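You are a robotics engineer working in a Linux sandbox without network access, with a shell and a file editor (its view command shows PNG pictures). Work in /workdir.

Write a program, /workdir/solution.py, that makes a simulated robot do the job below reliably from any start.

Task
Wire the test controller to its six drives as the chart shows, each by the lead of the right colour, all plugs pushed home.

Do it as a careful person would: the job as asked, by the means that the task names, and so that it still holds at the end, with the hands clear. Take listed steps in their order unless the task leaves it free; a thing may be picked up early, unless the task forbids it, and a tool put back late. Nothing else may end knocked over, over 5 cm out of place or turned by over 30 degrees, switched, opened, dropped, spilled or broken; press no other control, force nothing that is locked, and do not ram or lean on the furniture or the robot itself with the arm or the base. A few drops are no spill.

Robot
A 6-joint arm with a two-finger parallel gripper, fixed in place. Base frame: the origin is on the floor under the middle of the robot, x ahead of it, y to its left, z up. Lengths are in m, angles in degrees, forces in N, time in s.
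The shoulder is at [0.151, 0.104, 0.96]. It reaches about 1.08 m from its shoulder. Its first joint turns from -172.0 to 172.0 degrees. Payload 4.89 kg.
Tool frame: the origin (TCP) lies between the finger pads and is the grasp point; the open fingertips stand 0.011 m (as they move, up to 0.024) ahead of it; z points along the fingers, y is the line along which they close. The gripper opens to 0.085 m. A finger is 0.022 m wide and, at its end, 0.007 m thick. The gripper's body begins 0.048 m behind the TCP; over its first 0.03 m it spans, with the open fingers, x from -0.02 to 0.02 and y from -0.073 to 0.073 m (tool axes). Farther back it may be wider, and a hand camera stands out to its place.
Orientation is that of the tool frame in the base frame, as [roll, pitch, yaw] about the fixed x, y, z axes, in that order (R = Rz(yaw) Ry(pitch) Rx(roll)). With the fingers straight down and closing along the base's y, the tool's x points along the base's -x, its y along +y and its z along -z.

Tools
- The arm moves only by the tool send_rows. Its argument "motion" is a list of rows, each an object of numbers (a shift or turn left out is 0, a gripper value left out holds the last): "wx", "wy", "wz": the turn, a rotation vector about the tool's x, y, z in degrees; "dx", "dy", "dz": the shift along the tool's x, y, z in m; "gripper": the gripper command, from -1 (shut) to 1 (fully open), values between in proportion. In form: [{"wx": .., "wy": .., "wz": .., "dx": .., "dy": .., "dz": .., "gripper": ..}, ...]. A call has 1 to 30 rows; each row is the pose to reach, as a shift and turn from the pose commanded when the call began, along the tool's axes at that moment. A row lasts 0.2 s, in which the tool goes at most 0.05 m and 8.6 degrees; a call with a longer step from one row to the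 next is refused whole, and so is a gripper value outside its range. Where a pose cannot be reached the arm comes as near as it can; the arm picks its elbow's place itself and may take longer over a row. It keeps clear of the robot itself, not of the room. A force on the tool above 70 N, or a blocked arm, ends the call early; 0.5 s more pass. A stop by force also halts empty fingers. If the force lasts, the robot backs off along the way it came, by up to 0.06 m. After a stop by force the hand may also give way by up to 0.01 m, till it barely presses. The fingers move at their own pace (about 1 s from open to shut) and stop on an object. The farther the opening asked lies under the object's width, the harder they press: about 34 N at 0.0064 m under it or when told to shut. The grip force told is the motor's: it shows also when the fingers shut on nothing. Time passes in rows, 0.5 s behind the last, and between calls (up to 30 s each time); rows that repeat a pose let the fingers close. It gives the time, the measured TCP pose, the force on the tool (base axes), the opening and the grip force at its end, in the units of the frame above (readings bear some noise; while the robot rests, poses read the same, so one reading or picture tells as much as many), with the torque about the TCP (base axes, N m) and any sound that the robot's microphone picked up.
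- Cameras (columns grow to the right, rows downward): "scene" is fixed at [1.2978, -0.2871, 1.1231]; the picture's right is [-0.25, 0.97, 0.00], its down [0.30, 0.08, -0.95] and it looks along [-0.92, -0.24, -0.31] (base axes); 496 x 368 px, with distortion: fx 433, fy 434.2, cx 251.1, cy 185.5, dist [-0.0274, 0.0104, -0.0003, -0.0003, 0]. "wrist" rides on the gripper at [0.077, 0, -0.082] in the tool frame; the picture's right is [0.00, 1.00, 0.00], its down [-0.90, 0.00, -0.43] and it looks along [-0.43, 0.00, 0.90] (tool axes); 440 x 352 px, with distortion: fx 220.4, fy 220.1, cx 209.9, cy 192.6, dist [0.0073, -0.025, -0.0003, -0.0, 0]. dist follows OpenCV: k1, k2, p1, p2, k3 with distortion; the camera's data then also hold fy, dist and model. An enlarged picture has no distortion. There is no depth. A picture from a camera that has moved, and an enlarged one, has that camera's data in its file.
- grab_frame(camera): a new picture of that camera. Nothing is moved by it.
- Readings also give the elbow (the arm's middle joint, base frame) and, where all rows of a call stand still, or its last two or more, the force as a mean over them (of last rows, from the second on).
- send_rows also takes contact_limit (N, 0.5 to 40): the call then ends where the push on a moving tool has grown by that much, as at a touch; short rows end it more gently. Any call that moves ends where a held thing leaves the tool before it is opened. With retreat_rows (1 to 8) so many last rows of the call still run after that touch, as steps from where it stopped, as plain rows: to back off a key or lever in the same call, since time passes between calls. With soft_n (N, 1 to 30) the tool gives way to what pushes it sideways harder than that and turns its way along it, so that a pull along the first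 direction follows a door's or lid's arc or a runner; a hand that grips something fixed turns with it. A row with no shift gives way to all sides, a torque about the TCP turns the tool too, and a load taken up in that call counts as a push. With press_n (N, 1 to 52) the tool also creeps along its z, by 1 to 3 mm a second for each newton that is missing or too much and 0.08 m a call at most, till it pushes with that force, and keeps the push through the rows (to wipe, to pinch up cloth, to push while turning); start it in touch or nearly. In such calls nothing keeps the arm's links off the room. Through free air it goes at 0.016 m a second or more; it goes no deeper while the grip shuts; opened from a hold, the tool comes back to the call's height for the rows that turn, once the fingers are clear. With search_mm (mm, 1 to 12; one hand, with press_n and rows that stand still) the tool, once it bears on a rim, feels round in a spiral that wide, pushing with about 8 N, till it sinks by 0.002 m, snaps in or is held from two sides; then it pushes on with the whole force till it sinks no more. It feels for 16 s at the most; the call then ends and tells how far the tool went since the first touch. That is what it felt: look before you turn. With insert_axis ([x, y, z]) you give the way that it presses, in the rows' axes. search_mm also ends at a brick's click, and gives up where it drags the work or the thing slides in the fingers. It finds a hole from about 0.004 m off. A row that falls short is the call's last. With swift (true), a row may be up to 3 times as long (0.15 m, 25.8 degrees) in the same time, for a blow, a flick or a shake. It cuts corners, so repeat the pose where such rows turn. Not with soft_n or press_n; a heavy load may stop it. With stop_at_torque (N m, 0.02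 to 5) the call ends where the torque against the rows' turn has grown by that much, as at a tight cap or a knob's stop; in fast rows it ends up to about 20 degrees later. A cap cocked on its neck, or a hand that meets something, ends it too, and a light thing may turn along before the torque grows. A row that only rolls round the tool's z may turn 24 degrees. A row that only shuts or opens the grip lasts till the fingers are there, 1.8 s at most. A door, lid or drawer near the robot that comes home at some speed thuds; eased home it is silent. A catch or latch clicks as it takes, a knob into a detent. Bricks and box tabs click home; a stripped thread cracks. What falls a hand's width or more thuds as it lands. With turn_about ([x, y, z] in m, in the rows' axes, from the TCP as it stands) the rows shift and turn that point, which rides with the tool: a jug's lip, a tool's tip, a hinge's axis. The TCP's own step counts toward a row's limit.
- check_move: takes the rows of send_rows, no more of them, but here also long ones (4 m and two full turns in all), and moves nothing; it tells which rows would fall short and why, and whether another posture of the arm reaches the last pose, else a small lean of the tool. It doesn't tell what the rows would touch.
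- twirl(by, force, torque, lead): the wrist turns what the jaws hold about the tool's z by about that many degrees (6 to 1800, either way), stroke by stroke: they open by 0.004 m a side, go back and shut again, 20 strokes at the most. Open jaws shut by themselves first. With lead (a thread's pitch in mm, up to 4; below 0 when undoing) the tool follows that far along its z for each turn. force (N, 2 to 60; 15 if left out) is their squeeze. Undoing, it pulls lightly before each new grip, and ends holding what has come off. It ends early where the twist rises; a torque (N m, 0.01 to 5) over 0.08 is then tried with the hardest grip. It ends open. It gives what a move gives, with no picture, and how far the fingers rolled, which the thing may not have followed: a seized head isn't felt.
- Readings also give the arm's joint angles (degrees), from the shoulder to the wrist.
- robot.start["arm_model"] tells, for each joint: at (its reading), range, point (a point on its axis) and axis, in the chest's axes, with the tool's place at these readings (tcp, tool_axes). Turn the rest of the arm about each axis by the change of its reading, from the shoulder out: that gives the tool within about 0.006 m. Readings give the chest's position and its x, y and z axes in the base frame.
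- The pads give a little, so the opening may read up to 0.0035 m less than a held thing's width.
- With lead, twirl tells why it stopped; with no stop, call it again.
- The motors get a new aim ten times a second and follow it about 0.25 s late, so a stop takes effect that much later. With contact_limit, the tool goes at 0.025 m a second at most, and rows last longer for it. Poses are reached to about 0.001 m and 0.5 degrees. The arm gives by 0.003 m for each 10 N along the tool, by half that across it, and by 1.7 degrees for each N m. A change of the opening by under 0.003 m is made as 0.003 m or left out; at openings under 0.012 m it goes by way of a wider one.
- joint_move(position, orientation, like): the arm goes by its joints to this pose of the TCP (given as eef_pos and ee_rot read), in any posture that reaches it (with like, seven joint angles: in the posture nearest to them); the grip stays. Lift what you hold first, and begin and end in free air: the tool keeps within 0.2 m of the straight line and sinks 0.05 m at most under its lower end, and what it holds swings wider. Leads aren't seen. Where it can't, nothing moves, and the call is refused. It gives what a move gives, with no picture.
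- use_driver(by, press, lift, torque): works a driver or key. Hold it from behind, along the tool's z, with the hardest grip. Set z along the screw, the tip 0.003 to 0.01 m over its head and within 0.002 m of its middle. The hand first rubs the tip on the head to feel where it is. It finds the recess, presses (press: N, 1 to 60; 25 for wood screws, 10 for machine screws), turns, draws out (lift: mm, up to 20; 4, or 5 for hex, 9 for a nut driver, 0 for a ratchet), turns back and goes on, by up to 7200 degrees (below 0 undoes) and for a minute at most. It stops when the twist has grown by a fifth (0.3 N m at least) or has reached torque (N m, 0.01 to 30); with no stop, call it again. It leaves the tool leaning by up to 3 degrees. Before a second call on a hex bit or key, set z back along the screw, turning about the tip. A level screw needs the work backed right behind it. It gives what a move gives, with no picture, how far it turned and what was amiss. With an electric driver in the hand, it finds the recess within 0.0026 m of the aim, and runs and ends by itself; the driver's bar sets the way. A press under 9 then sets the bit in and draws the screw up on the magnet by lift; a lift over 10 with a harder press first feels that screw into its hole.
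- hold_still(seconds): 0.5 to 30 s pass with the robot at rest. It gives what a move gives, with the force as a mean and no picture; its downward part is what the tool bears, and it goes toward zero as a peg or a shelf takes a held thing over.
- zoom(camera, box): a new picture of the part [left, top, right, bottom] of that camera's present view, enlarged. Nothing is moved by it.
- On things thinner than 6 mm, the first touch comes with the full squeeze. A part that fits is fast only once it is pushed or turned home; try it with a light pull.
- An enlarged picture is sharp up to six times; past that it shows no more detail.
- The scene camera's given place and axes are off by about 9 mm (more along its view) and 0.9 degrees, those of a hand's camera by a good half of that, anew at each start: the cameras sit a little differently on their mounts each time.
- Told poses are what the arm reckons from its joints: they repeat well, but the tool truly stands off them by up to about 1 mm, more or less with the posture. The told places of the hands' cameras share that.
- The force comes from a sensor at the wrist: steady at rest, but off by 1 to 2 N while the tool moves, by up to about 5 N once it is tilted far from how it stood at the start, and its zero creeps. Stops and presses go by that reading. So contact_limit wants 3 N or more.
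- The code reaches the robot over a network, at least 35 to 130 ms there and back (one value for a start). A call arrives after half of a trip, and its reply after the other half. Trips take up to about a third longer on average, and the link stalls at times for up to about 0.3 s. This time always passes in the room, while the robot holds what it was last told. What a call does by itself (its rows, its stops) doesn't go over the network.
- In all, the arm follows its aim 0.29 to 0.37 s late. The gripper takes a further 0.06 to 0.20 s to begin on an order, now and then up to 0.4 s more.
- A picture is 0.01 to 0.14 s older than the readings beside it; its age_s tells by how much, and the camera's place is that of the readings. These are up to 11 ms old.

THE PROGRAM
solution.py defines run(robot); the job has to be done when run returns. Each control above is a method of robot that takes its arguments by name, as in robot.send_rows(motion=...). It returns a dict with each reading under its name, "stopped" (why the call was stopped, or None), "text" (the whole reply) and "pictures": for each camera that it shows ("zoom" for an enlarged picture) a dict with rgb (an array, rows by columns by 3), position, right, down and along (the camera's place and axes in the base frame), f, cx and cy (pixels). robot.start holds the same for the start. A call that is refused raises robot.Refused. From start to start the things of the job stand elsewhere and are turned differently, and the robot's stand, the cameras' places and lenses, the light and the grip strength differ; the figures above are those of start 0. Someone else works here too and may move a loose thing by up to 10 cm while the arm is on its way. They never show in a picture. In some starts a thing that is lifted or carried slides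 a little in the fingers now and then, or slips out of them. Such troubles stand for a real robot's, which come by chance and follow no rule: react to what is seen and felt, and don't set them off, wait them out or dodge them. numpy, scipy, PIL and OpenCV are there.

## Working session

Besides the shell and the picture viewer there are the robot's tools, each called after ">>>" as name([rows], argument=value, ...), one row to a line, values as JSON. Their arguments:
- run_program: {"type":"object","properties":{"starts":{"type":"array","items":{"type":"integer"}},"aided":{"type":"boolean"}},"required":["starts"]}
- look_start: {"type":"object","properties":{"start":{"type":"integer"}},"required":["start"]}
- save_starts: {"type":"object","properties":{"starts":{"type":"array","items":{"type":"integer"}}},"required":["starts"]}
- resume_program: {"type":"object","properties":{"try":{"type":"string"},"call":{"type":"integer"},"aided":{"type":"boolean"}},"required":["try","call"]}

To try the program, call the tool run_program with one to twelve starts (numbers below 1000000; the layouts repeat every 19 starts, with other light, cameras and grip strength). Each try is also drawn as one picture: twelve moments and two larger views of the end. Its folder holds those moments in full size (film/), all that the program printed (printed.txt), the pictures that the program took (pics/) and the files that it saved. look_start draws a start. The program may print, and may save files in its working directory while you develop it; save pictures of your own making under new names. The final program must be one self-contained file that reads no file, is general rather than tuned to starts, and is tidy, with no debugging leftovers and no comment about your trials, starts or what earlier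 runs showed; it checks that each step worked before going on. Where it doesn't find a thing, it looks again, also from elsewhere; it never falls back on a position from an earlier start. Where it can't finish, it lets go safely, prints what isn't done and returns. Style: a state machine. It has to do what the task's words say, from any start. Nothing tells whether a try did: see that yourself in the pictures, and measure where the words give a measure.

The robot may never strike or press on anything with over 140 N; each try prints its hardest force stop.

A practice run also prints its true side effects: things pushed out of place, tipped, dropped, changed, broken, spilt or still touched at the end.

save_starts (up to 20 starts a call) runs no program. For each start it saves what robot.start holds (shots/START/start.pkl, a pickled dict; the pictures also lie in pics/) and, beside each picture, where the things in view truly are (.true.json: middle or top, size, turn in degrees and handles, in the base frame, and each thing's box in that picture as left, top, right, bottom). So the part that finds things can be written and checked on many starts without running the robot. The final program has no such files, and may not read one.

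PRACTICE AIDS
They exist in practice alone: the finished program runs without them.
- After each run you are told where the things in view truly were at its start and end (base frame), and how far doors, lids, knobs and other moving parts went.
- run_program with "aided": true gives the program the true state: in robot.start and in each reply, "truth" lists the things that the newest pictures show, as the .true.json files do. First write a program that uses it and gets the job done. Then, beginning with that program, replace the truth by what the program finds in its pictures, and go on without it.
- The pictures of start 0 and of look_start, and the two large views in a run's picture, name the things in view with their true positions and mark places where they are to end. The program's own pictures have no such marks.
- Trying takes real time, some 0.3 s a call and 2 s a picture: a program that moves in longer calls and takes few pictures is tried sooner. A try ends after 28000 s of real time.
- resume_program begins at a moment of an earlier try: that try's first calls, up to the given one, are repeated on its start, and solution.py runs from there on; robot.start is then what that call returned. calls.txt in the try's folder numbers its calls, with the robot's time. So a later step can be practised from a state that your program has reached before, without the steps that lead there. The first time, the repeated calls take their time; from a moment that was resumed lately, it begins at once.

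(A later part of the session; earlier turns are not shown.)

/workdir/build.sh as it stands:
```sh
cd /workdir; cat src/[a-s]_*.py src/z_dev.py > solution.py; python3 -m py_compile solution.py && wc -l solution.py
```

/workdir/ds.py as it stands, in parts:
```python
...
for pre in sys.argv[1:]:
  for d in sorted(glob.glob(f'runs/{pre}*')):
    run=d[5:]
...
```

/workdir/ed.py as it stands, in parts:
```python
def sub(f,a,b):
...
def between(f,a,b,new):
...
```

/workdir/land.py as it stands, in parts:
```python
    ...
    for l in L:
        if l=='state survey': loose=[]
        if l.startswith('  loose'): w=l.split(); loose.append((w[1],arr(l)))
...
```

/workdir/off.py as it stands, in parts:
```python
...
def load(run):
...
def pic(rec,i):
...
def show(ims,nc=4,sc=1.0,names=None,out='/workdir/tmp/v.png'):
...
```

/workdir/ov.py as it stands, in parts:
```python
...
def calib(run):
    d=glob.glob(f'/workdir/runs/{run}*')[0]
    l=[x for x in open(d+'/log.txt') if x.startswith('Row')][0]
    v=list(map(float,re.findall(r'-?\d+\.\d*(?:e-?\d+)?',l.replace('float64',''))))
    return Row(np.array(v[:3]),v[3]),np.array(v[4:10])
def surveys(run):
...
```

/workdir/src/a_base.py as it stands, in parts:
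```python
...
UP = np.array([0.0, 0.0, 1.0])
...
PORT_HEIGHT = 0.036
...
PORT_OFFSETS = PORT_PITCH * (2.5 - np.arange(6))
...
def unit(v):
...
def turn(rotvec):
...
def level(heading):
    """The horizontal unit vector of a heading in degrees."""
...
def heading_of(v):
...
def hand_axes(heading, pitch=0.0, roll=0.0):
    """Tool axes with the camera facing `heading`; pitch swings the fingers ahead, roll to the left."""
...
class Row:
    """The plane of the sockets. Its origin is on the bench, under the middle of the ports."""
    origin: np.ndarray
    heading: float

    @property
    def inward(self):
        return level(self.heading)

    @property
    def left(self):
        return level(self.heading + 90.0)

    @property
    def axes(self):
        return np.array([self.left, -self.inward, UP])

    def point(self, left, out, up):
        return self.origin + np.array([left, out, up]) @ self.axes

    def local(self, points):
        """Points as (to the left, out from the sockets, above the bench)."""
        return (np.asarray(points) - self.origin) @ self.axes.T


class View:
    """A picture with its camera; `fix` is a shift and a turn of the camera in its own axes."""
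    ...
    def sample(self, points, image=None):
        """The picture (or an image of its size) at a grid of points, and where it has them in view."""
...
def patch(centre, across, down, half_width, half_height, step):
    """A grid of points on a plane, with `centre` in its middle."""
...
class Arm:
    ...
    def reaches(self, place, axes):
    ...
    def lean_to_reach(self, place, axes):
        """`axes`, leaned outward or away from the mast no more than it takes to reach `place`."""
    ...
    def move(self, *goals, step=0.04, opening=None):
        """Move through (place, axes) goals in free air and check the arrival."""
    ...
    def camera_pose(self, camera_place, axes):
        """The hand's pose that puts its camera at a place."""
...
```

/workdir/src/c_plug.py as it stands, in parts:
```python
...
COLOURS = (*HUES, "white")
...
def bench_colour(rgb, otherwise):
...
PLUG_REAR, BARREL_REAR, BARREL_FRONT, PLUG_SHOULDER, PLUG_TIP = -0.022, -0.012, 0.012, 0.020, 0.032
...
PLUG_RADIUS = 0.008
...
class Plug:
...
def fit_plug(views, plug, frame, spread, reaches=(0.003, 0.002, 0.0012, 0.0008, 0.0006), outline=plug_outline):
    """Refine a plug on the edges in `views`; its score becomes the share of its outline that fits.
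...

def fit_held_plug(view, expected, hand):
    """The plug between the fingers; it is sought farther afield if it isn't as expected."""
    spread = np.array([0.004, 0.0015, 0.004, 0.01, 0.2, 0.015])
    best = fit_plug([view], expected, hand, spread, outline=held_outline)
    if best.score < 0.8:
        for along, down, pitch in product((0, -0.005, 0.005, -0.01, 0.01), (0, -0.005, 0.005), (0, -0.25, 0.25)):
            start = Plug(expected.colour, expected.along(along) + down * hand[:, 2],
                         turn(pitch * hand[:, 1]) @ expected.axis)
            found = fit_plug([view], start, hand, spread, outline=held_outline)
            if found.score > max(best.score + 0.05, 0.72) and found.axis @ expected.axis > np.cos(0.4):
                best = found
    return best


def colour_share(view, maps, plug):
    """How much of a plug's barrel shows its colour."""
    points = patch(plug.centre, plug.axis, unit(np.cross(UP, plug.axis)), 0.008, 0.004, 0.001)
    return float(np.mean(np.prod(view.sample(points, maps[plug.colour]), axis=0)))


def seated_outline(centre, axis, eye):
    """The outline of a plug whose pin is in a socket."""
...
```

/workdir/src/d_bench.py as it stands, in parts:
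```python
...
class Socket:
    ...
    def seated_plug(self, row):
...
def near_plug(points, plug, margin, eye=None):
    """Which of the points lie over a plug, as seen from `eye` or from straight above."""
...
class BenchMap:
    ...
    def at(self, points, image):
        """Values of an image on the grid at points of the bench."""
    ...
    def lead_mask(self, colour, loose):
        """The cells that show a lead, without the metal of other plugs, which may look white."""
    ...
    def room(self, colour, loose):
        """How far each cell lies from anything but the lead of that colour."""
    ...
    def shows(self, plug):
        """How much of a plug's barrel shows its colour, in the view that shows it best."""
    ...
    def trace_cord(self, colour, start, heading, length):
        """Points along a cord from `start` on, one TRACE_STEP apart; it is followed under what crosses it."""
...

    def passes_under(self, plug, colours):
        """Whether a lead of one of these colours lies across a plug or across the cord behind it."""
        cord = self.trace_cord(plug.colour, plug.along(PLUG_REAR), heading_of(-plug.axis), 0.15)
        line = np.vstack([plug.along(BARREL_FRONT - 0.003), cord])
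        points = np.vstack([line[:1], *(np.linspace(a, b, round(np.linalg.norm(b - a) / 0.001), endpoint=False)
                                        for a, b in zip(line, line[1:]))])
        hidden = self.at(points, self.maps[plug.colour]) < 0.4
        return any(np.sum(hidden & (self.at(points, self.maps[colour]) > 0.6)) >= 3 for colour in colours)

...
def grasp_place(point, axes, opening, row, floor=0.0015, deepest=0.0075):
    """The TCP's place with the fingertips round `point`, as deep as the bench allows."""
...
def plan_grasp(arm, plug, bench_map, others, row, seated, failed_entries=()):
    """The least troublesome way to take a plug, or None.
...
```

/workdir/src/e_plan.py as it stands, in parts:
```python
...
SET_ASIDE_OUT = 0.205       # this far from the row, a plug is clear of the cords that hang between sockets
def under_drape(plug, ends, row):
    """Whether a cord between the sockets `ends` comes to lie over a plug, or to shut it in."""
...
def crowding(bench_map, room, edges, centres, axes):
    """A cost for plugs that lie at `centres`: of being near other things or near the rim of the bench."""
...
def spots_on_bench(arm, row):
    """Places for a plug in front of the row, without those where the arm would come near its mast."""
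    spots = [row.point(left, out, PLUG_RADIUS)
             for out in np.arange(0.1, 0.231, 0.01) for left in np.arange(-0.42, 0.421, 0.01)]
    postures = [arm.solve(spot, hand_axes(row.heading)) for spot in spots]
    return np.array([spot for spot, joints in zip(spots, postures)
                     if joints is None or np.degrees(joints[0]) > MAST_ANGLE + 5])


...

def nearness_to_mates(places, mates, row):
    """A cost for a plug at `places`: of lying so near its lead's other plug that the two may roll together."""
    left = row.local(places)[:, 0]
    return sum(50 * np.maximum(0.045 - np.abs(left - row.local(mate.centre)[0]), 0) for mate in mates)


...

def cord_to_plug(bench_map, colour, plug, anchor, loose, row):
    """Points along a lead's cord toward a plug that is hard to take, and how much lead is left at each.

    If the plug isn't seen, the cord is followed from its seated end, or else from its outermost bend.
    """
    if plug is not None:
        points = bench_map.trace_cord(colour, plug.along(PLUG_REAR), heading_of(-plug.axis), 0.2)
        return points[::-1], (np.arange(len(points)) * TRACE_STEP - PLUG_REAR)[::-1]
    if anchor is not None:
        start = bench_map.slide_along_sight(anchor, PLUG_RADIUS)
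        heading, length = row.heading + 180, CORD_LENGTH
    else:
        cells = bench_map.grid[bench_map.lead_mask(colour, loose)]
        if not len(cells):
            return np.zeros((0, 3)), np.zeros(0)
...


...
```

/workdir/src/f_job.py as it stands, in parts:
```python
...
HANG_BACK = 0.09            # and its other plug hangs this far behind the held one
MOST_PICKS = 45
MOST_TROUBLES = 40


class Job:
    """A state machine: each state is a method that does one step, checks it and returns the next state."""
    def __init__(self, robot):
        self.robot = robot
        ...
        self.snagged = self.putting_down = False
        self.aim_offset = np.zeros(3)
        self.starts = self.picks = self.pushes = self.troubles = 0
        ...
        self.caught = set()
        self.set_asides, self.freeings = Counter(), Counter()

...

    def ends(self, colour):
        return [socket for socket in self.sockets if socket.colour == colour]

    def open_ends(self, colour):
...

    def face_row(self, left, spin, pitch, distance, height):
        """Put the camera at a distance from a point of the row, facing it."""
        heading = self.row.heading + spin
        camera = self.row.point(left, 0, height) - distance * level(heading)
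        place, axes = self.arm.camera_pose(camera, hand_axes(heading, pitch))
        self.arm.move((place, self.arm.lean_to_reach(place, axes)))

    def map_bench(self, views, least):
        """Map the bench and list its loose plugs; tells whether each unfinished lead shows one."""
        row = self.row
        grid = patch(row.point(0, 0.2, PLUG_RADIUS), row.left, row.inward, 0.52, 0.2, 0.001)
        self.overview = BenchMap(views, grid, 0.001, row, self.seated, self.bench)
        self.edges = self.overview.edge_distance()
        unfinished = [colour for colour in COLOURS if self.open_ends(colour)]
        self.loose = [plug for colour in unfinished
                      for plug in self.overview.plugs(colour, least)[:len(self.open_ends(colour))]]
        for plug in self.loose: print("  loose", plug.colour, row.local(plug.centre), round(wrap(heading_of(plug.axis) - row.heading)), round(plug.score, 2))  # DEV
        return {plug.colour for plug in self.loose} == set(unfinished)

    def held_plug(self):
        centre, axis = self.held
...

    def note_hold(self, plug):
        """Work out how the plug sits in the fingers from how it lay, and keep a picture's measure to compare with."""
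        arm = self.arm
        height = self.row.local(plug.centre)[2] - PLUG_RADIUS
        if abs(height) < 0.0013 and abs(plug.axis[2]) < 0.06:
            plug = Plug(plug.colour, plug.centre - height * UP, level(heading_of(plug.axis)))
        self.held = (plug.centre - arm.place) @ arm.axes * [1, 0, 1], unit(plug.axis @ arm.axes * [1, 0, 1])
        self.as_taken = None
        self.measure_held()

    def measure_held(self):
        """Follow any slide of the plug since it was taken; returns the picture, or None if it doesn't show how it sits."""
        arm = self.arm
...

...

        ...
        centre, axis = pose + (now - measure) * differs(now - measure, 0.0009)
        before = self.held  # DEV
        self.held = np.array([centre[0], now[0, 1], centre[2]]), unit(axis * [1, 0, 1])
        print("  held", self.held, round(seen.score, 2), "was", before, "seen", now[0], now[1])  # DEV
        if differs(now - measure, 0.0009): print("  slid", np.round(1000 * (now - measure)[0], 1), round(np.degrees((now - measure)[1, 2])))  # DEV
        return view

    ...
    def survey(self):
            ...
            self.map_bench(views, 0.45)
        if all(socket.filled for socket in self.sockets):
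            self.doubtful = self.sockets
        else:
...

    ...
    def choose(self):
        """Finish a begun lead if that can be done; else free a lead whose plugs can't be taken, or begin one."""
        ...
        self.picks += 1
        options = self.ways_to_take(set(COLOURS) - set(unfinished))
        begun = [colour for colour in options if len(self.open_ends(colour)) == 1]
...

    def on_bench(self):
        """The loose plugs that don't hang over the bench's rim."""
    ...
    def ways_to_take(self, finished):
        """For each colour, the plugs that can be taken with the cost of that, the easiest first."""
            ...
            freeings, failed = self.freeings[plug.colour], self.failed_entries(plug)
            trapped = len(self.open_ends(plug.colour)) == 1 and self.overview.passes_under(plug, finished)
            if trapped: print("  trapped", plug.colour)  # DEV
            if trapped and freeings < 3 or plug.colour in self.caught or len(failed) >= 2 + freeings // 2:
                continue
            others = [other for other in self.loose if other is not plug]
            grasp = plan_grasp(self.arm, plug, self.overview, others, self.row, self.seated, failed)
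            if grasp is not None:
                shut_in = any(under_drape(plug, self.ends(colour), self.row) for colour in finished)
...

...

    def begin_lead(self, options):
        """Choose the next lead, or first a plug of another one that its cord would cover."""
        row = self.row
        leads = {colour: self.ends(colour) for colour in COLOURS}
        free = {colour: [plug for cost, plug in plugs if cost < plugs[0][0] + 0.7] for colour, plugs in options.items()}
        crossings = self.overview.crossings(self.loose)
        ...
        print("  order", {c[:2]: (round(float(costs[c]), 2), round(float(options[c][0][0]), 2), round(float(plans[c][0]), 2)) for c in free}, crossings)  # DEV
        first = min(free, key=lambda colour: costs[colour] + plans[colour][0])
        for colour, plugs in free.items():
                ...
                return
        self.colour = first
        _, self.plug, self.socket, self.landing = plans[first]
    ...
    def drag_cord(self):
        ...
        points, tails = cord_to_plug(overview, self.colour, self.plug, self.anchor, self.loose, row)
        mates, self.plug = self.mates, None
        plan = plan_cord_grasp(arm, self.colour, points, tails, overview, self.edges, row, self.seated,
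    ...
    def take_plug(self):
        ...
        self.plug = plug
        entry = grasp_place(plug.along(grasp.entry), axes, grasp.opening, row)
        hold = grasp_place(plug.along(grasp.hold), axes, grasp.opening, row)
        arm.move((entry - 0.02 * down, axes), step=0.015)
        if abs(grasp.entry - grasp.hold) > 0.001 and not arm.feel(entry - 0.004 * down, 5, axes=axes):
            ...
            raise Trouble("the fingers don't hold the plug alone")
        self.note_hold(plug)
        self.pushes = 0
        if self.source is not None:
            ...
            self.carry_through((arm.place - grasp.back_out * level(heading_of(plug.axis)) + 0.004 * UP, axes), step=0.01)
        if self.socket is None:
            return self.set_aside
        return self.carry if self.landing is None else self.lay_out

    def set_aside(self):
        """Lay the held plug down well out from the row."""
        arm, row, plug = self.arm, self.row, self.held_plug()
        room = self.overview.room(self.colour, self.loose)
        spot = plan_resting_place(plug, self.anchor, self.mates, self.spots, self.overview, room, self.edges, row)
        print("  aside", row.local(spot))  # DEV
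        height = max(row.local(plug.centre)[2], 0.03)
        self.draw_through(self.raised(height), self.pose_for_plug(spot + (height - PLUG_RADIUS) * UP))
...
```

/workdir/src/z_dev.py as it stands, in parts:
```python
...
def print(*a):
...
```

```bash
cd /workdir && grep "order\|chose" runs/019_start410/log.txt | head -24 | cut -c1-330; grep -h "order" runs/018*/log.txt runs/019*/log.txt | grep -v "set()" | wc -l; for d in runs/018* runs/019*; do echo -n "$d "; grep -m1 order $d/log.txt | sed 's/.*)} //'; done; python3 - <<'EOF'
from ov import *
r=load('019_start410'); S=surveys('019_start410')
show([pic(r,S[0][1])['rgb'],pic(r,S[1][1])['rgb'],pic(r,S[11][1])['rgb'],pic(r,S[12][0])['rgb']],2,1.5,[S[0][1],S[1][1],S[11][1],S[12][0]])
EOF
```

```text
  order {'re': (1.75, 0.0, 0.32), 'or': (3.6, 0.2, 0.6), 'ye': (1.5, 0.0, 0.23), 'gr': (2.25, 0.0, 0.28), 'pu': (1.75, 0.0, 0.33), 'wh': (1.5, 0.0, 0.01)} {('orange', 'green')}
  chose green [-0.238  0.133  0.008] -> aside 
  order {'re': (1.5, 0.0, 0.32), 'or': (2.0, 0.2, 0.43), 'ye': (1.5, 0.0, 0.23), 'gr': (2.25, 0.0, 0.29), 'pu': (0.75, 0.0, 0.34), 'wh': (0.5, 0.0, 0.2)} set()
  chose white [-0.094  0.117  0.008] -> dr.F [-0.06   0.15   0.008]
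  chose white [-0.157  0.156  0.008] -> F 
  chose white [-0.125  0.203  0.008] -> F 
  order {'re': (1.25, 0.0, 0.32), 'or': (1.6, 0.9, 0.64), 'ye': (1.0, 0.1, 0.06), 'gr': (2.0, 0.75, 0.51), 'pu': (0.25, 0.0, 0.02)} {('orange', 'green')}
  chose purple [0.312 0.074 0.008] -> dr.D [-0.02   0.21   0.008]
  chose purple [-0.035  0.17   0.008] -> D 
  order {'re': (0.25, 0.0, 0.18), 'or': (1.6, 0.9, 0.61), 'ye': (1.0, 0.0, 0.1), 'gr': (2.0, 0.0, 0.02)} {('orange', 'green'), ('white', 'purple')}
  chose red [0.173 0.05  0.008] -> A [0.28  0.22  0.008]
  chose red [0.423 0.142 0.008] -> dr.A 
  order {'or': (1.6, 0.9, 0.61), 'ye': (0.0, 0.0, 0.0), 'gr': (1.0, 0.0, 0.44)} {('orange', 'green'), ('white', 'purple')}
  chose yellow [0.062 0.093 0.008] -> E [0.21  0.2   0.008]
  chose yellow [0.114 0.179 0.008] -> dr.E 
  order {'or': (0.0, 0.9, 0.6), 'gr': (0.0, 0.0, 0.03)} {('red', 'yellow'), ('white', 'purple')}
  chose green [-0.195  0.239  0.008] -> C [0.28  0.22  0.008]
  order {'or': (0.0, 0.9, 0.6), 'gr': (0.0, 0.53, 0.28)} {('red', 'yellow'), ('white', 'purple')}
  chose green [-0.205  0.183  0.008] -> dr.C [0.01  0.2   0.008]
  order {'or': (0.0, 0.0, 0.0), 'gr': (0.0, 0.0, 0.02)} {('white', 'purple')}
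  chose orange [0.094 0.178 0.008] -> dr.B [0.07  0.21  0.008]
  chose orange [-0.003  0.176  0.008] -> B 
  chose green [-0.478  0.077  0.008] -> drag
  chose green [-0.478  0.077  0.008] -> drag
93
runs/018_start305 {('orange', 'green')}
runs/018_start308 set()
runs/018_start309 set()
runs/018_start310 set()
runs/018_start312 set()
runs/018_start314 set()
runs/018_start316 set()
runs/018_start321 {('yellow', 'white')}
runs/019_start399 set()
runs/019_start401 set()
runs/019_start402 {('red', 'purple')}
runs/019_start403 set()
runs/019_start408 {('yellow', 'red')}
runs/019_start410 {('orange', 'green')}
runs/019_start412 {('purple', 'red'), ('white', 'green')}
runs/019_start416 {('yellow', 'white')}
```

View /workdir/tmp/v.png

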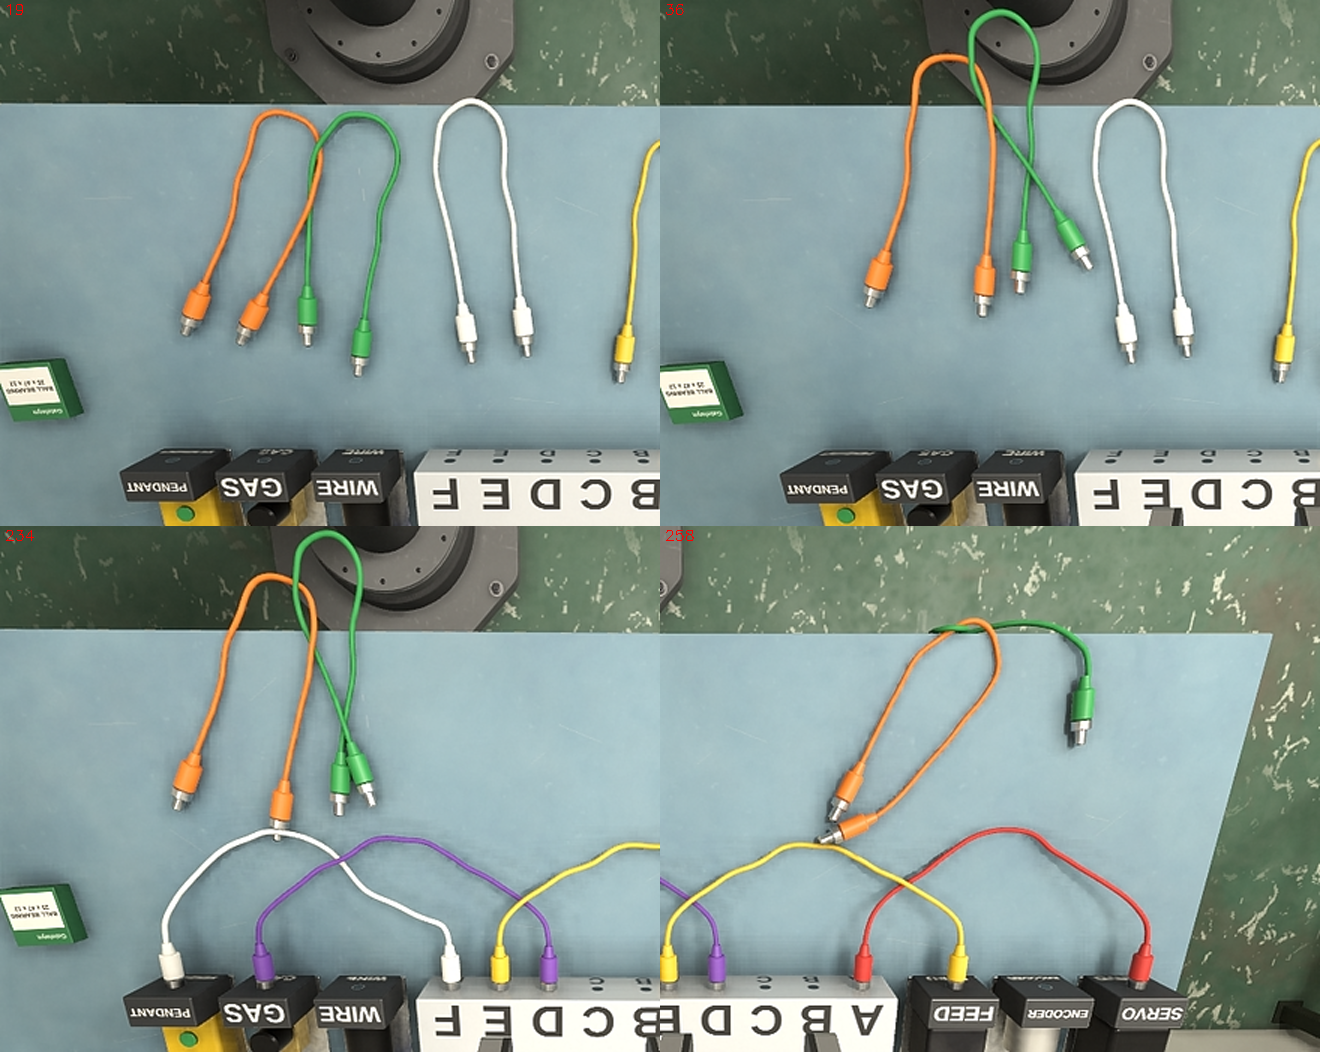

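```bash
cd /workdir && cat > sa.py <<'EOF'
"""sa.py prefixes: before/after of set-asides"""
from ov import *
ims,labs=[],[]
for pre in sys.argv[1:]:
  for d in sorted(glob.glob(f'runs/{pre}*')):
    run=d[5:]; k=-1; todo=[]; cur=None
    for l in open(d+'/log.txt'):
        if l.startswith('state survey'): k+=1
        if l.startswith('  chose'): cur=l if '-> aside' in l else None
        if l.startswith('  aside') and cur:
            a=list(map(float,re.findall(r'-?\d+\.\d*',cur))); b=list(map(float,re.findall(r'-?\d+\.\d*',l))); todo.append((k,a,b,cur.split()[1]))
    if not todo: continue
    r=load(run); row,fix=calib(run); S=surveys(run)
    for k,a,b,c in todo:
        for j in (k,k+1):
            grid=patch(row.point(a[0],0.2,0.008),-row.left,-row.inward,0.13,0.19,0.001)
            v=View(pic(r,S[j][0 if a[0]>0 else 1]),fix); im=np.ascontiguousarray(v.sample(grid)[0])
            for p,col in ((a,(0,0,255)),(b,(0,0,0))): cv2.circle(im,(int(130-1000*(p[0]-a[0])),int(190+1000*(p[1]-0.2))),4,col,1)
            ims.append(im); labs.append(f'{run[-3:]} {c}' if j==k else '')
print(len(ims)//2)
show(ims,10,0.62,labs)
EOF
python3 sa.py 018 019
```

```text
30
```

View /workdir/tmp/v.png

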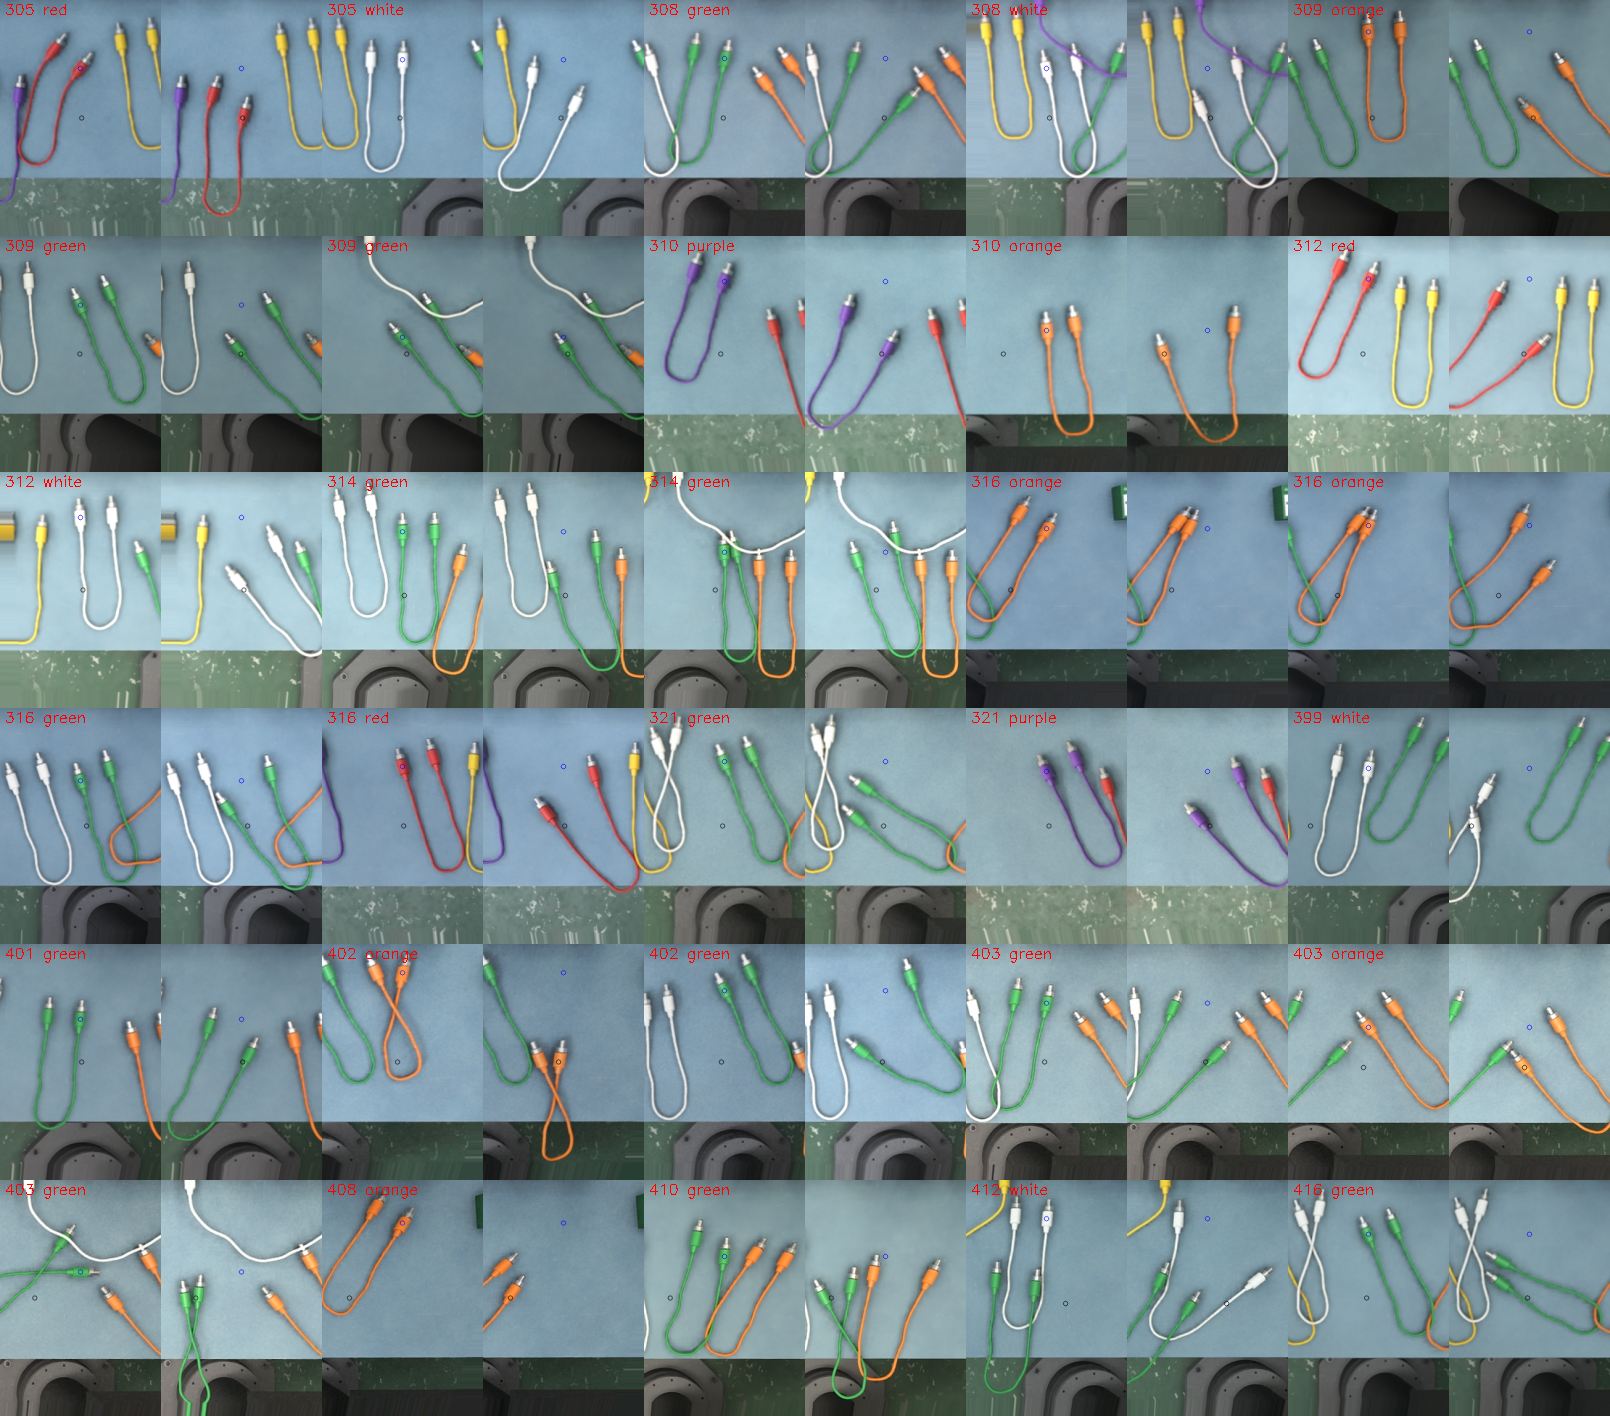

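```bash
cd /workdir && cat ed.py && python3 - <<'EOF'
from ed import *
# held plug: sideways start
between(C,'def fit_held_plug','def colour_share','''def fit_held_plug(view, expected, hand):
    """The plug between the fingers; it is sought farther afield if it isn't as expected."""
    spread = np.array([0.004, 0.0015, 0.004, 0.01, 0.2, 0.015])

    def fit(along=0.0, aside=0.0, down=0.0, pitch=0.0):
        centre = expected.along(along) + hand @ [0, aside, down]
        start = Plug(expected.colour, centre, turn(pitch * hand[:, 1]) @ expected.axis)
        return fit_plug([view], start, hand, spread, outline=held_outline)

    best = fit()
    shifts = [(0, aside, 0, 0) for aside in (-0.0015, 0.0015, -0.003, 0.003)]
    for shift in (*shifts, *product((0, -0.005, 0.005, -0.01, 0.01), [0], (0, -0.005, 0.005), (0, -0.25, 0.25))):
        if best.score > 0.8:
            break
        found = fit(*shift)
        if found.score > max(best.score + 0.05, 0.72) and found.axis @ expected.axis > np.cos(0.4):
            best = found
    return best


''')
sub(D,'''    def passes_under(self, plug, colours):''','''    def dangles(self, plug, loose, edges):
        """Whether a plug's cord goes over the bench's rim, and its other plug is nowhere on the bench."""
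        cord = self.trace_cord(plug.colour, plug.along(PLUG_REAR), heading_of(-plug.axis), 0.3)
        rest = self.lead_mask(plug.colour, loose) & (edges > 0.005) & ~near_plug(self.grid, plug, 0.004)
        thickest = cv2.blur(np.float32(rest), (round(0.011 / self.step) | 1,) * 2).max()
        return self.at(cord, edges).min() < 0.003 and thickest < 0.75

    def passes_under(self, plug, colours, others):''')
sub(D,'''        return any(np.sum(hidden & (self.at(points, self.maps[colour]) > 0.6)) >= 3 for colour in colours)''',
'''        return any(np.sum(hidden & (self.at(points, self.lead_mask(colour, others)) > 0.6)) >= 3 for colour in colours)''')
between(E,'def nearness_to_mates','def cord_to_plug','''def nearness_to_mates(places, origin, mates, row):
    """A cost for bringing a plug from `origin` to `places`: of coming near its lead's other plug, or past it."""
    return sum(50 * np.clip(0.045 - (places - mate.centre) @ row.left * np.sign((origin - mate.centre) @ row.left),
                            0, 0.06) for mate in mates)


def plan_resting_place(plug, wanted_out, anchor, mates, avoided, spots, bench_map, room, edges, row):
    """Where to lay a plug down about `wanted_out` from the row, within its cord's reach: the cost and the place."""
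    left, out, _ = row.local(spots).T
    costs = (crowding(bench_map, room, edges, spots, np.tile(row.inward, (len(spots), 1)))
             + 60 * np.abs(wanted_out - out) + 15 * np.abs(left - row.local(plug.along(-0.04))[0])
             + nearness_to_mates(spots, plug.centre, mates, row)
             + sum(3 * (np.linalg.norm(spots - place, axis=1) < 0.035) for place in avoided))
    if anchor is not None:
        costs += 100 * np.maximum(np.linalg.norm(spots - anchor, axis=1) - 0.3, 0)
    return costs.min(), spots[costs.argmin()]


''')
sub(E,'nearness_to_mates(places, mates, row)\n','nearness_to_mates(places, end, mates, row)\n')
sub(E,'np.arange(0.1, 0.231, 0.01)','np.arange(0.07, 0.231, 0.01)')

between(F,'''    @property
    def mates(self):''','    def ends(self','''    @property
    def unfinished(self):
        return [colour for colour in COLOURS if self.open_ends(colour) and self.freeings[colour] < MOST_FREEINGS]

    def mates(self, colour, plug):
        """The loose plugs of a lead, other than the one that lies nearest to `plug`."""
        plugs = [other for other in self.loose if other.colour == colour]
        if plug is not None:
            plugs = sorted(plugs, key=lambda other: np.linalg.norm(other.centre - plug.centre))[1:]
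        return plugs

''')
sub(F,'MOST_PICKS = 45\n','MOST_PICKS = 45\nMOST_FREEINGS = 10\n')
between(F,'    def face_row','    def map_bench','''    def face_row(self, left, spin, pitch, distance, height):
        """Put the camera at a distance from a point of the row, facing it; nearer the middle if the reach needs it."""
        heading = self.row.heading + spin
        for share in (1.0, 0.9, 0.8, 0.65, 0.5):
            camera = self.row.point(share * left, 0, height) - distance * level(heading)
            place, axes = self.arm.camera_pose(camera, hand_axes(heading, pitch))
            axes = self.arm.lean_to_reach(place, axes)
            if self.arm.reaches(place, axes):
                break
        self.arm.move((place, axes))

''')
sub(F,'''        unfinished = [colour for colour in COLOURS if self.open_ends(colour)]
        self.loose = [plug for colour in unfinished
''','''        self.loose = [plug for colour in self.unfinished
''')
sub(F,"== set(unfinished)\n\n    def held_plug","== set(self.unfinished)\n\n    def held_plug")
sub(F,"        if all(socket.filled for socket in self.sockets):\n","        if not self.unfinished:\n")
sub(F,'''        unfinished = [colour for colour in COLOURS if self.open_ends(colour)]
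        if not unfinished and''','''        unfinished = self.unfinished
        if not unfinished and''')
sub(F,"options = self.ways_to_take(set(COLOURS) - set(unfinished))","options = self.ways_to_take([colour for colour in COLOURS if not self.open_ends(colour)])")
sub(F,'''            trapped = len(self.open_ends(plug.colour)) == 1 and self.overview.passes_under(plug, finished)
''','''            others = [other for other in self.loose if other is not plug]
            trapped = len(self.open_ends(plug.colour)) == 1 and self.overview.passes_under(plug, finished, others)
''')
sub(F,'''            others = [other for other in self.loose if other is not plug]
            grasp = plan_grasp(self.arm, plug''','''            grasp = plan_grasp(self.arm, plug''')
between(F,'''        first = min(free, key=lambda colour: costs''','''        self.colour = first''','''        dangling = [colour for colour, plugs in free.items() if self.overview.dangles(plugs[0], self.loose, self.edges)]
        if dangling: print("  dangling", dangling)  # DEV
        first = min(dangling or free, key=lambda colour: costs[colour] + plans[colour][0])
        for colour, plugs in free.items():
            covered = colour != first and all(under_drape(plug, leads[first], row) for plug in plugs)
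            if covered and not dangling and len(self.rested[colour]) < 2:
                self.colour = colour
                self.plug = min(plugs, key=lambda plug: self.resting_place(plug, plug, SET_ASIDE_OUT)[0]
                                - 15 * row.local(plug.centre)[1])
                return
''')
sub(F,'''        """Choose the next lead, or first a plug of another one that its cord would cover."""''',
'''        """Choose the next lead, or first a plug of another one that its cord would cover.

        A lead that hangs over the bench's rim by one plug goes before all others.
        """''')
sub(F,'''    def begin_lead(self, options):''','''    def resting_place(self, plug, as_it_lay, wanted_out):
        return plan_resting_place(plug, wanted_out, self.anchor, self.mates(plug.colour, as_it_lay),
                                  self.rested[plug.colour], self.spots, self.overview,
                                  self.overview.room(plug.colour, self.loose), self.edges, self.row)

    def begin_lead(self, options):''')
sub(F,"self.set_asides, self.freeings = Counter(), Counter()","self.freeings, self.rested = Counter(), {colour: [] for colour in COLOURS}")
sub(F,"mates, self.plug = self.mates, None","mates, self.plug = self.mates(self.colour, self.plug), None")
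between(F,'    def set_aside(self):','''        print("  aside"''','''    def set_aside(self):
        """Lay the held plug down: well out from the row if it is in the way or its lead is anchored, else nearby."""
        row, plug = self.row, self.held_plug()
        wanted_out = SET_ASIDE_OUT if self.socket is None or self.anchor is not None else row.local(plug.centre)[1]
        _, spot = self.resting_place(plug, self.plug, wanted_out)
        self.rested[self.colour].append(spot)
''')
# pads' middle
sub(F,"self.aim_offset = np.zeros(3)","self.aim_offset, self.pad_middle = np.zeros(3), 0.0")
between(F,'    def note_hold','    def measure_held','''    def note_hold(self, plug):
        """Work out how the plug sits in the fingers from how it lay; tells whether a picture bears that out."""
        arm = self.arm
        height = self.row.local(plug.centre)[2] - PLUG_RADIUS
        if abs(height) < 0.0013 and abs(plug.axis[2]) < 0.06:
            plug = Plug(plug.colour, plug.centre - height * UP, level(heading_of(plug.axis)))
        centre = (plug.centre - arm.place) @ arm.axes
        self.held = np.array([centre[0], self.pad_middle, centre[2]]), unit(plug.axis @ arm.axes * [1, 0, 1])
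        self.as_taken = None
        return self.measure_held() is not None

''')
sub(F,'''        before = self.held  # DEV
        self.held = np.array([centre[0], now[0, 1], centre[2]])''','''        before = self.held  # DEV
        if seen.score > 0.8:
            self.pad_middle = now[0, 1]
        self.held = np.array([centre[0], self.pad_middle, centre[2]])''')
sub(F,'''        entry = grasp_place(plug.along(grasp.entry), axes, grasp.opening, row)
        hold = grasp_place(plug.along(grasp.hold), axes, grasp.opening, row)
''','''        entry, hold = (grasp_place(plug.along(along) - self.pad_middle * axes[:, 1], axes, grasp.opening, row)
                       for along in (grasp.entry, grasp.hold))
''')
sub(F,"        self.note_hold(plug)\n","        sits_well = self.note_hold(plug)\n")
sub(F,'''        if self.socket is None:
            return self.set_aside
''','''        if not sits_well:
            self.failures.append((self.spotted.centre, grasp.entry))
            self.rested[self.colour].append(plug.centre)
        if self.socket is None or not sits_well:
            return self.set_aside
''')
EOF
bash build.sh && cat t15.py
```

```text
def sub(f,a,b):
    s=open(f).read(); assert s.count(a)==1,(f,a,s.count(a))
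    open(f,'w').write(s.replace(a,b))
def between(f,a,b,new):
    s=open(f).read(); assert s.count(a)==1,(f,a,s.count(a)); i=s.index(a); j=s.index(b,i+1)
    open(f,'w').write(s[:i]+new+s[j:])
A='src/a_base.py'; B='src/b_row.py'; C='src/c_plug.py'; D='src/d_bench.py'; E='src/e_plan.py'; F='src/f_job.py'
2001 solution.py
# offline replay of 'choose' on recorded surveys
from ov import *
import builtins
run=sys.argv[1]; r=load(run); row,fix=calib(run); S=surveys(run)
class R:
    start=r[0][2]
    Refused=KeyError
job=Job(R); job.row=row; job.arm.fix=fix; job.bench=bench_colour(pic(r,S[0][0])['rgb'],None); job.spots=spots_on_bench(job.arm,row); print(len(job.spots))
for name,off,colour,left in zip("ABCDEF",PORT_OFFSETS,("red","orange","green","purple","yellow","white"),(0.37,-0.2,0.285,-0.285,0.2,-0.37)):
    job.sockets+=[Socket("port "+name,row.point(off,0,PORT_HEIGHT),colour),Socket("the drive for port "+name,row.point(left,0,PORT_HEIGHT),colour)]
P=print; import off
for s in (S if len(sys.argv)<3 else [S[i] for i in eval(sys.argv[2])]):
    views=[View(pic(r,i),fix) for i in s[:2]]
    job.colour=job.plug=job.socket=job.landing=job.grasp=job.spotted=None
    off.print=lambda *a: None if a and str(a[0]).startswith(('  loose','  order')) else P(s[1],*a)
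    for k in job.sockets: k.filled=False
    job.map_bench(views,0.6)
    for k in job.sockets: k.filled=job.overview.shows(k.seated_plug(row))>0.35
    job.map_bench(views,0.6); job.doubtful=[]; job.drags.clear(); job.set_asides.clear()
    job.choose()
```

```bash
cd /workdir && cat > t21.py <<'EOF'
# offline replay of 'choose' on recorded surveys
from ov import *
import builtins,time
P=print; import off
def mk(run):
    r=load(run); row,fix=calib(run); S=surveys(run)
    class R:
        start=r[0][2]
        Refused=KeyError
    job=Job(R); job.row=row; job.arm.fix=fix; job.bench=bench_colour(pic(r,S[0][0])['rgb'],None); job.spots=spots_on_bench(job.arm,row)
    for name,o,colour,left in zip("ABCDEF",PORT_OFFSETS,("red","orange","green","purple","yellow","white"),(0.37,-0.2,0.285,-0.285,0.2,-0.37)):
        job.sockets+=[Socket("port "+name,row.point(o,0,PORT_HEIGHT),colour),Socket("the drive for port "+name,row.point(left,0,PORT_HEIGHT),colour)]
    return r,row,fix,S,job
def setup(job,r,s,fix):
    views=[View(pic(r,i),fix) for i in s[:2]]
    job.colour=job.plug=job.socket=job.landing=job.grasp=job.spotted=None
    for k in job.sockets: k.filled=False
    job.freeings.clear()
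    job.map_bench(views,0.6)
    for k in job.sockets: k.filled=job.overview.shows(k.seated_plug(job.row))>0.35
    job.map_bench(views,0.6); job.doubtful=[]
if __name__=='__main__':
  from multiprocessing import Pool
  def work(run):
    out=[]
    r,row,fix,S,job=mk(run)
    off.print=lambda *a: None
    for k,s in enumerate(S[:20]):
        setup(job,r,s,fix)
        for p in job.on_bench():
            if len(job.open_ends(p.colour))==2 and job.overview.dangles(p,job.loose,job.edges): out.append(f'{run} {s[1]} dangles {p.colour} {row.local(p.centre)}')
            if len(job.open_ends(p.colour))==1 and job.overview.passes_under(p,[c for c in COLOURS if not job.open_ends(c)],[o for o in job.loose if o is not p]): out.append(f'{run} {s[1]} trapped {p.colour}')
        if k==0:
            job.choose()
            if job.socket is None and job.plug is not None: out.append(f'{run} aside {job.colour} {row.local(job.plug.centre)} -> {row.local(job.resting_place(job.plug,job.plug,SET_ASIDE_OUT)[1])}')
    return out
  runs=[d[5:] for pre in sys.argv[1:] for d in sorted(glob.glob(f'runs/{pre}*'))]
  with Pool(os.cpu_count()) as p:
    for o in p.map(work,runs):
        for l in o: P(l)
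EOF
nproc; time python3 t21.py 018 019; grep -c trapped runs/018*/log.txt runs/019*/log.txt | grep -v ":0"
python3 - <<'EOF'
from off import *
for u in pickle.load(open('tmp/unclear.pkl','rb')):
    v=View(u['pic'],u['fix']); axes=u['axes']; place=u['place']
    b=fit_held_plug(v,Plug('red',place+axes@np.array([0,0.0,0.018]),axes@np.array([-1.,0,0])),axes)
    print(u['run'],u['n'],round(b.score,2),(b.centre-place)@axes,b.axis@axes)
EOF
```

```text
2
018_start305 aside red [0.152 0.121 0.008] -> [0.15  0.2   0.008]
018_start308 aside green [-0.202  0.105  0.008] -> [-0.2    0.2    0.008]
018_start309 aside orange [-0.346  0.058  0.008] -> [-0.35   0.2    0.008]
018_start310 aside purple [0.274 0.083 0.008] -> [0.28  0.2   0.008]
018_start312 aside red [0.189 0.059 0.008] -> [0.2   0.2   0.008]
018_start314 aside green [-0.157  0.107  0.008] -> [-0.16   0.21   0.008]
018_start316 aside orange [-0.315  0.075  0.008] -> [-0.31   0.2    0.008]
018_start321 aside green [-0.188  0.085  0.008] -> [-0.2    0.2    0.008]
018_start321 279 trapped orange
018_start321 291 trapped orange
018_start321 315 trapped orange
018_start321 328 trapped orange
019_start399 aside white [-0.022  0.099  0.008] -> [-0.02   0.2    0.008]
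019_start399 136 trapped green
019_start401 aside green [-0.198  0.131  0.008] -> [-0.19   0.2    0.008]
019_start402 aside orange [-0.328  0.057  0.008] -> [-0.32   0.21   0.008]
019_start403 aside green [-0.203  0.106  0.008] -> [-0.2    0.2    0.008]
019_start403 268 trapped orange
019_start410 aside green [-0.192  0.103  0.008] -> [-0.18   0.2    0.008]
019_start410 259 dangles green [0.288 0.244 0.008]
019_start416 aside green [-0.187  0.085  0.008] -> [-0.2    0.2    0.008]
runs/018_start321/log.txt:3
runs/019_start399/log.txt:1
runs/019_start403/log.txt:1
019_start401 189 0.41 [0.0006 0.0003 0.0181] [-0.998  -0.0037 -0.0628]
019_start410 68 0.16 [ 0.0008 -0.0005  0.0178] [-0.9995  0.001  -0.0321]
019_start410 71 0.29 [ 0.0005 -0.0004  0.0184] [-0.9984 -0.0002 -0.0561]
019_start410 130 0.91 [0.0006 0.0023 0.0167] [-1.     -0.0015 -0.0041]
019_start410 245 0.97 [0.0011 0.0023 0.017 ] [-1.      0.0025 -0.0056]
019_start410 250 0.96 [0.0006 0.0024 0.0175] [-0.9999 -0.0015 -0.0123]
019_start416 152 0.11 [0.0004 0.0001 0.0182] [-0.9994 -0.0004  0.0357]
019_start416 155 0.3 [ 0.0001 -0.0001  0.0181] [-0.9981 -0.0011  0.0617]
019_start416 175 0.16 [-0.001  -0.0001  0.0175] [-0.9998  0.0005  0.0183]
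019_start416 178 0.32 [-0.0008  0.0001  0.0177] [-0.999   0.002   0.0436]
019_start416 197 0.28 [-0.0001 -0.      0.0185] [-0.9923 -0.0001  0.1241]
019_start416 200 0.36 [-0.0015 -0.001   0.0173] [-0.9974 -0.0034  0.0724]
real	6m34.954s
user	12m18.129s
sys	0m11.711s
```

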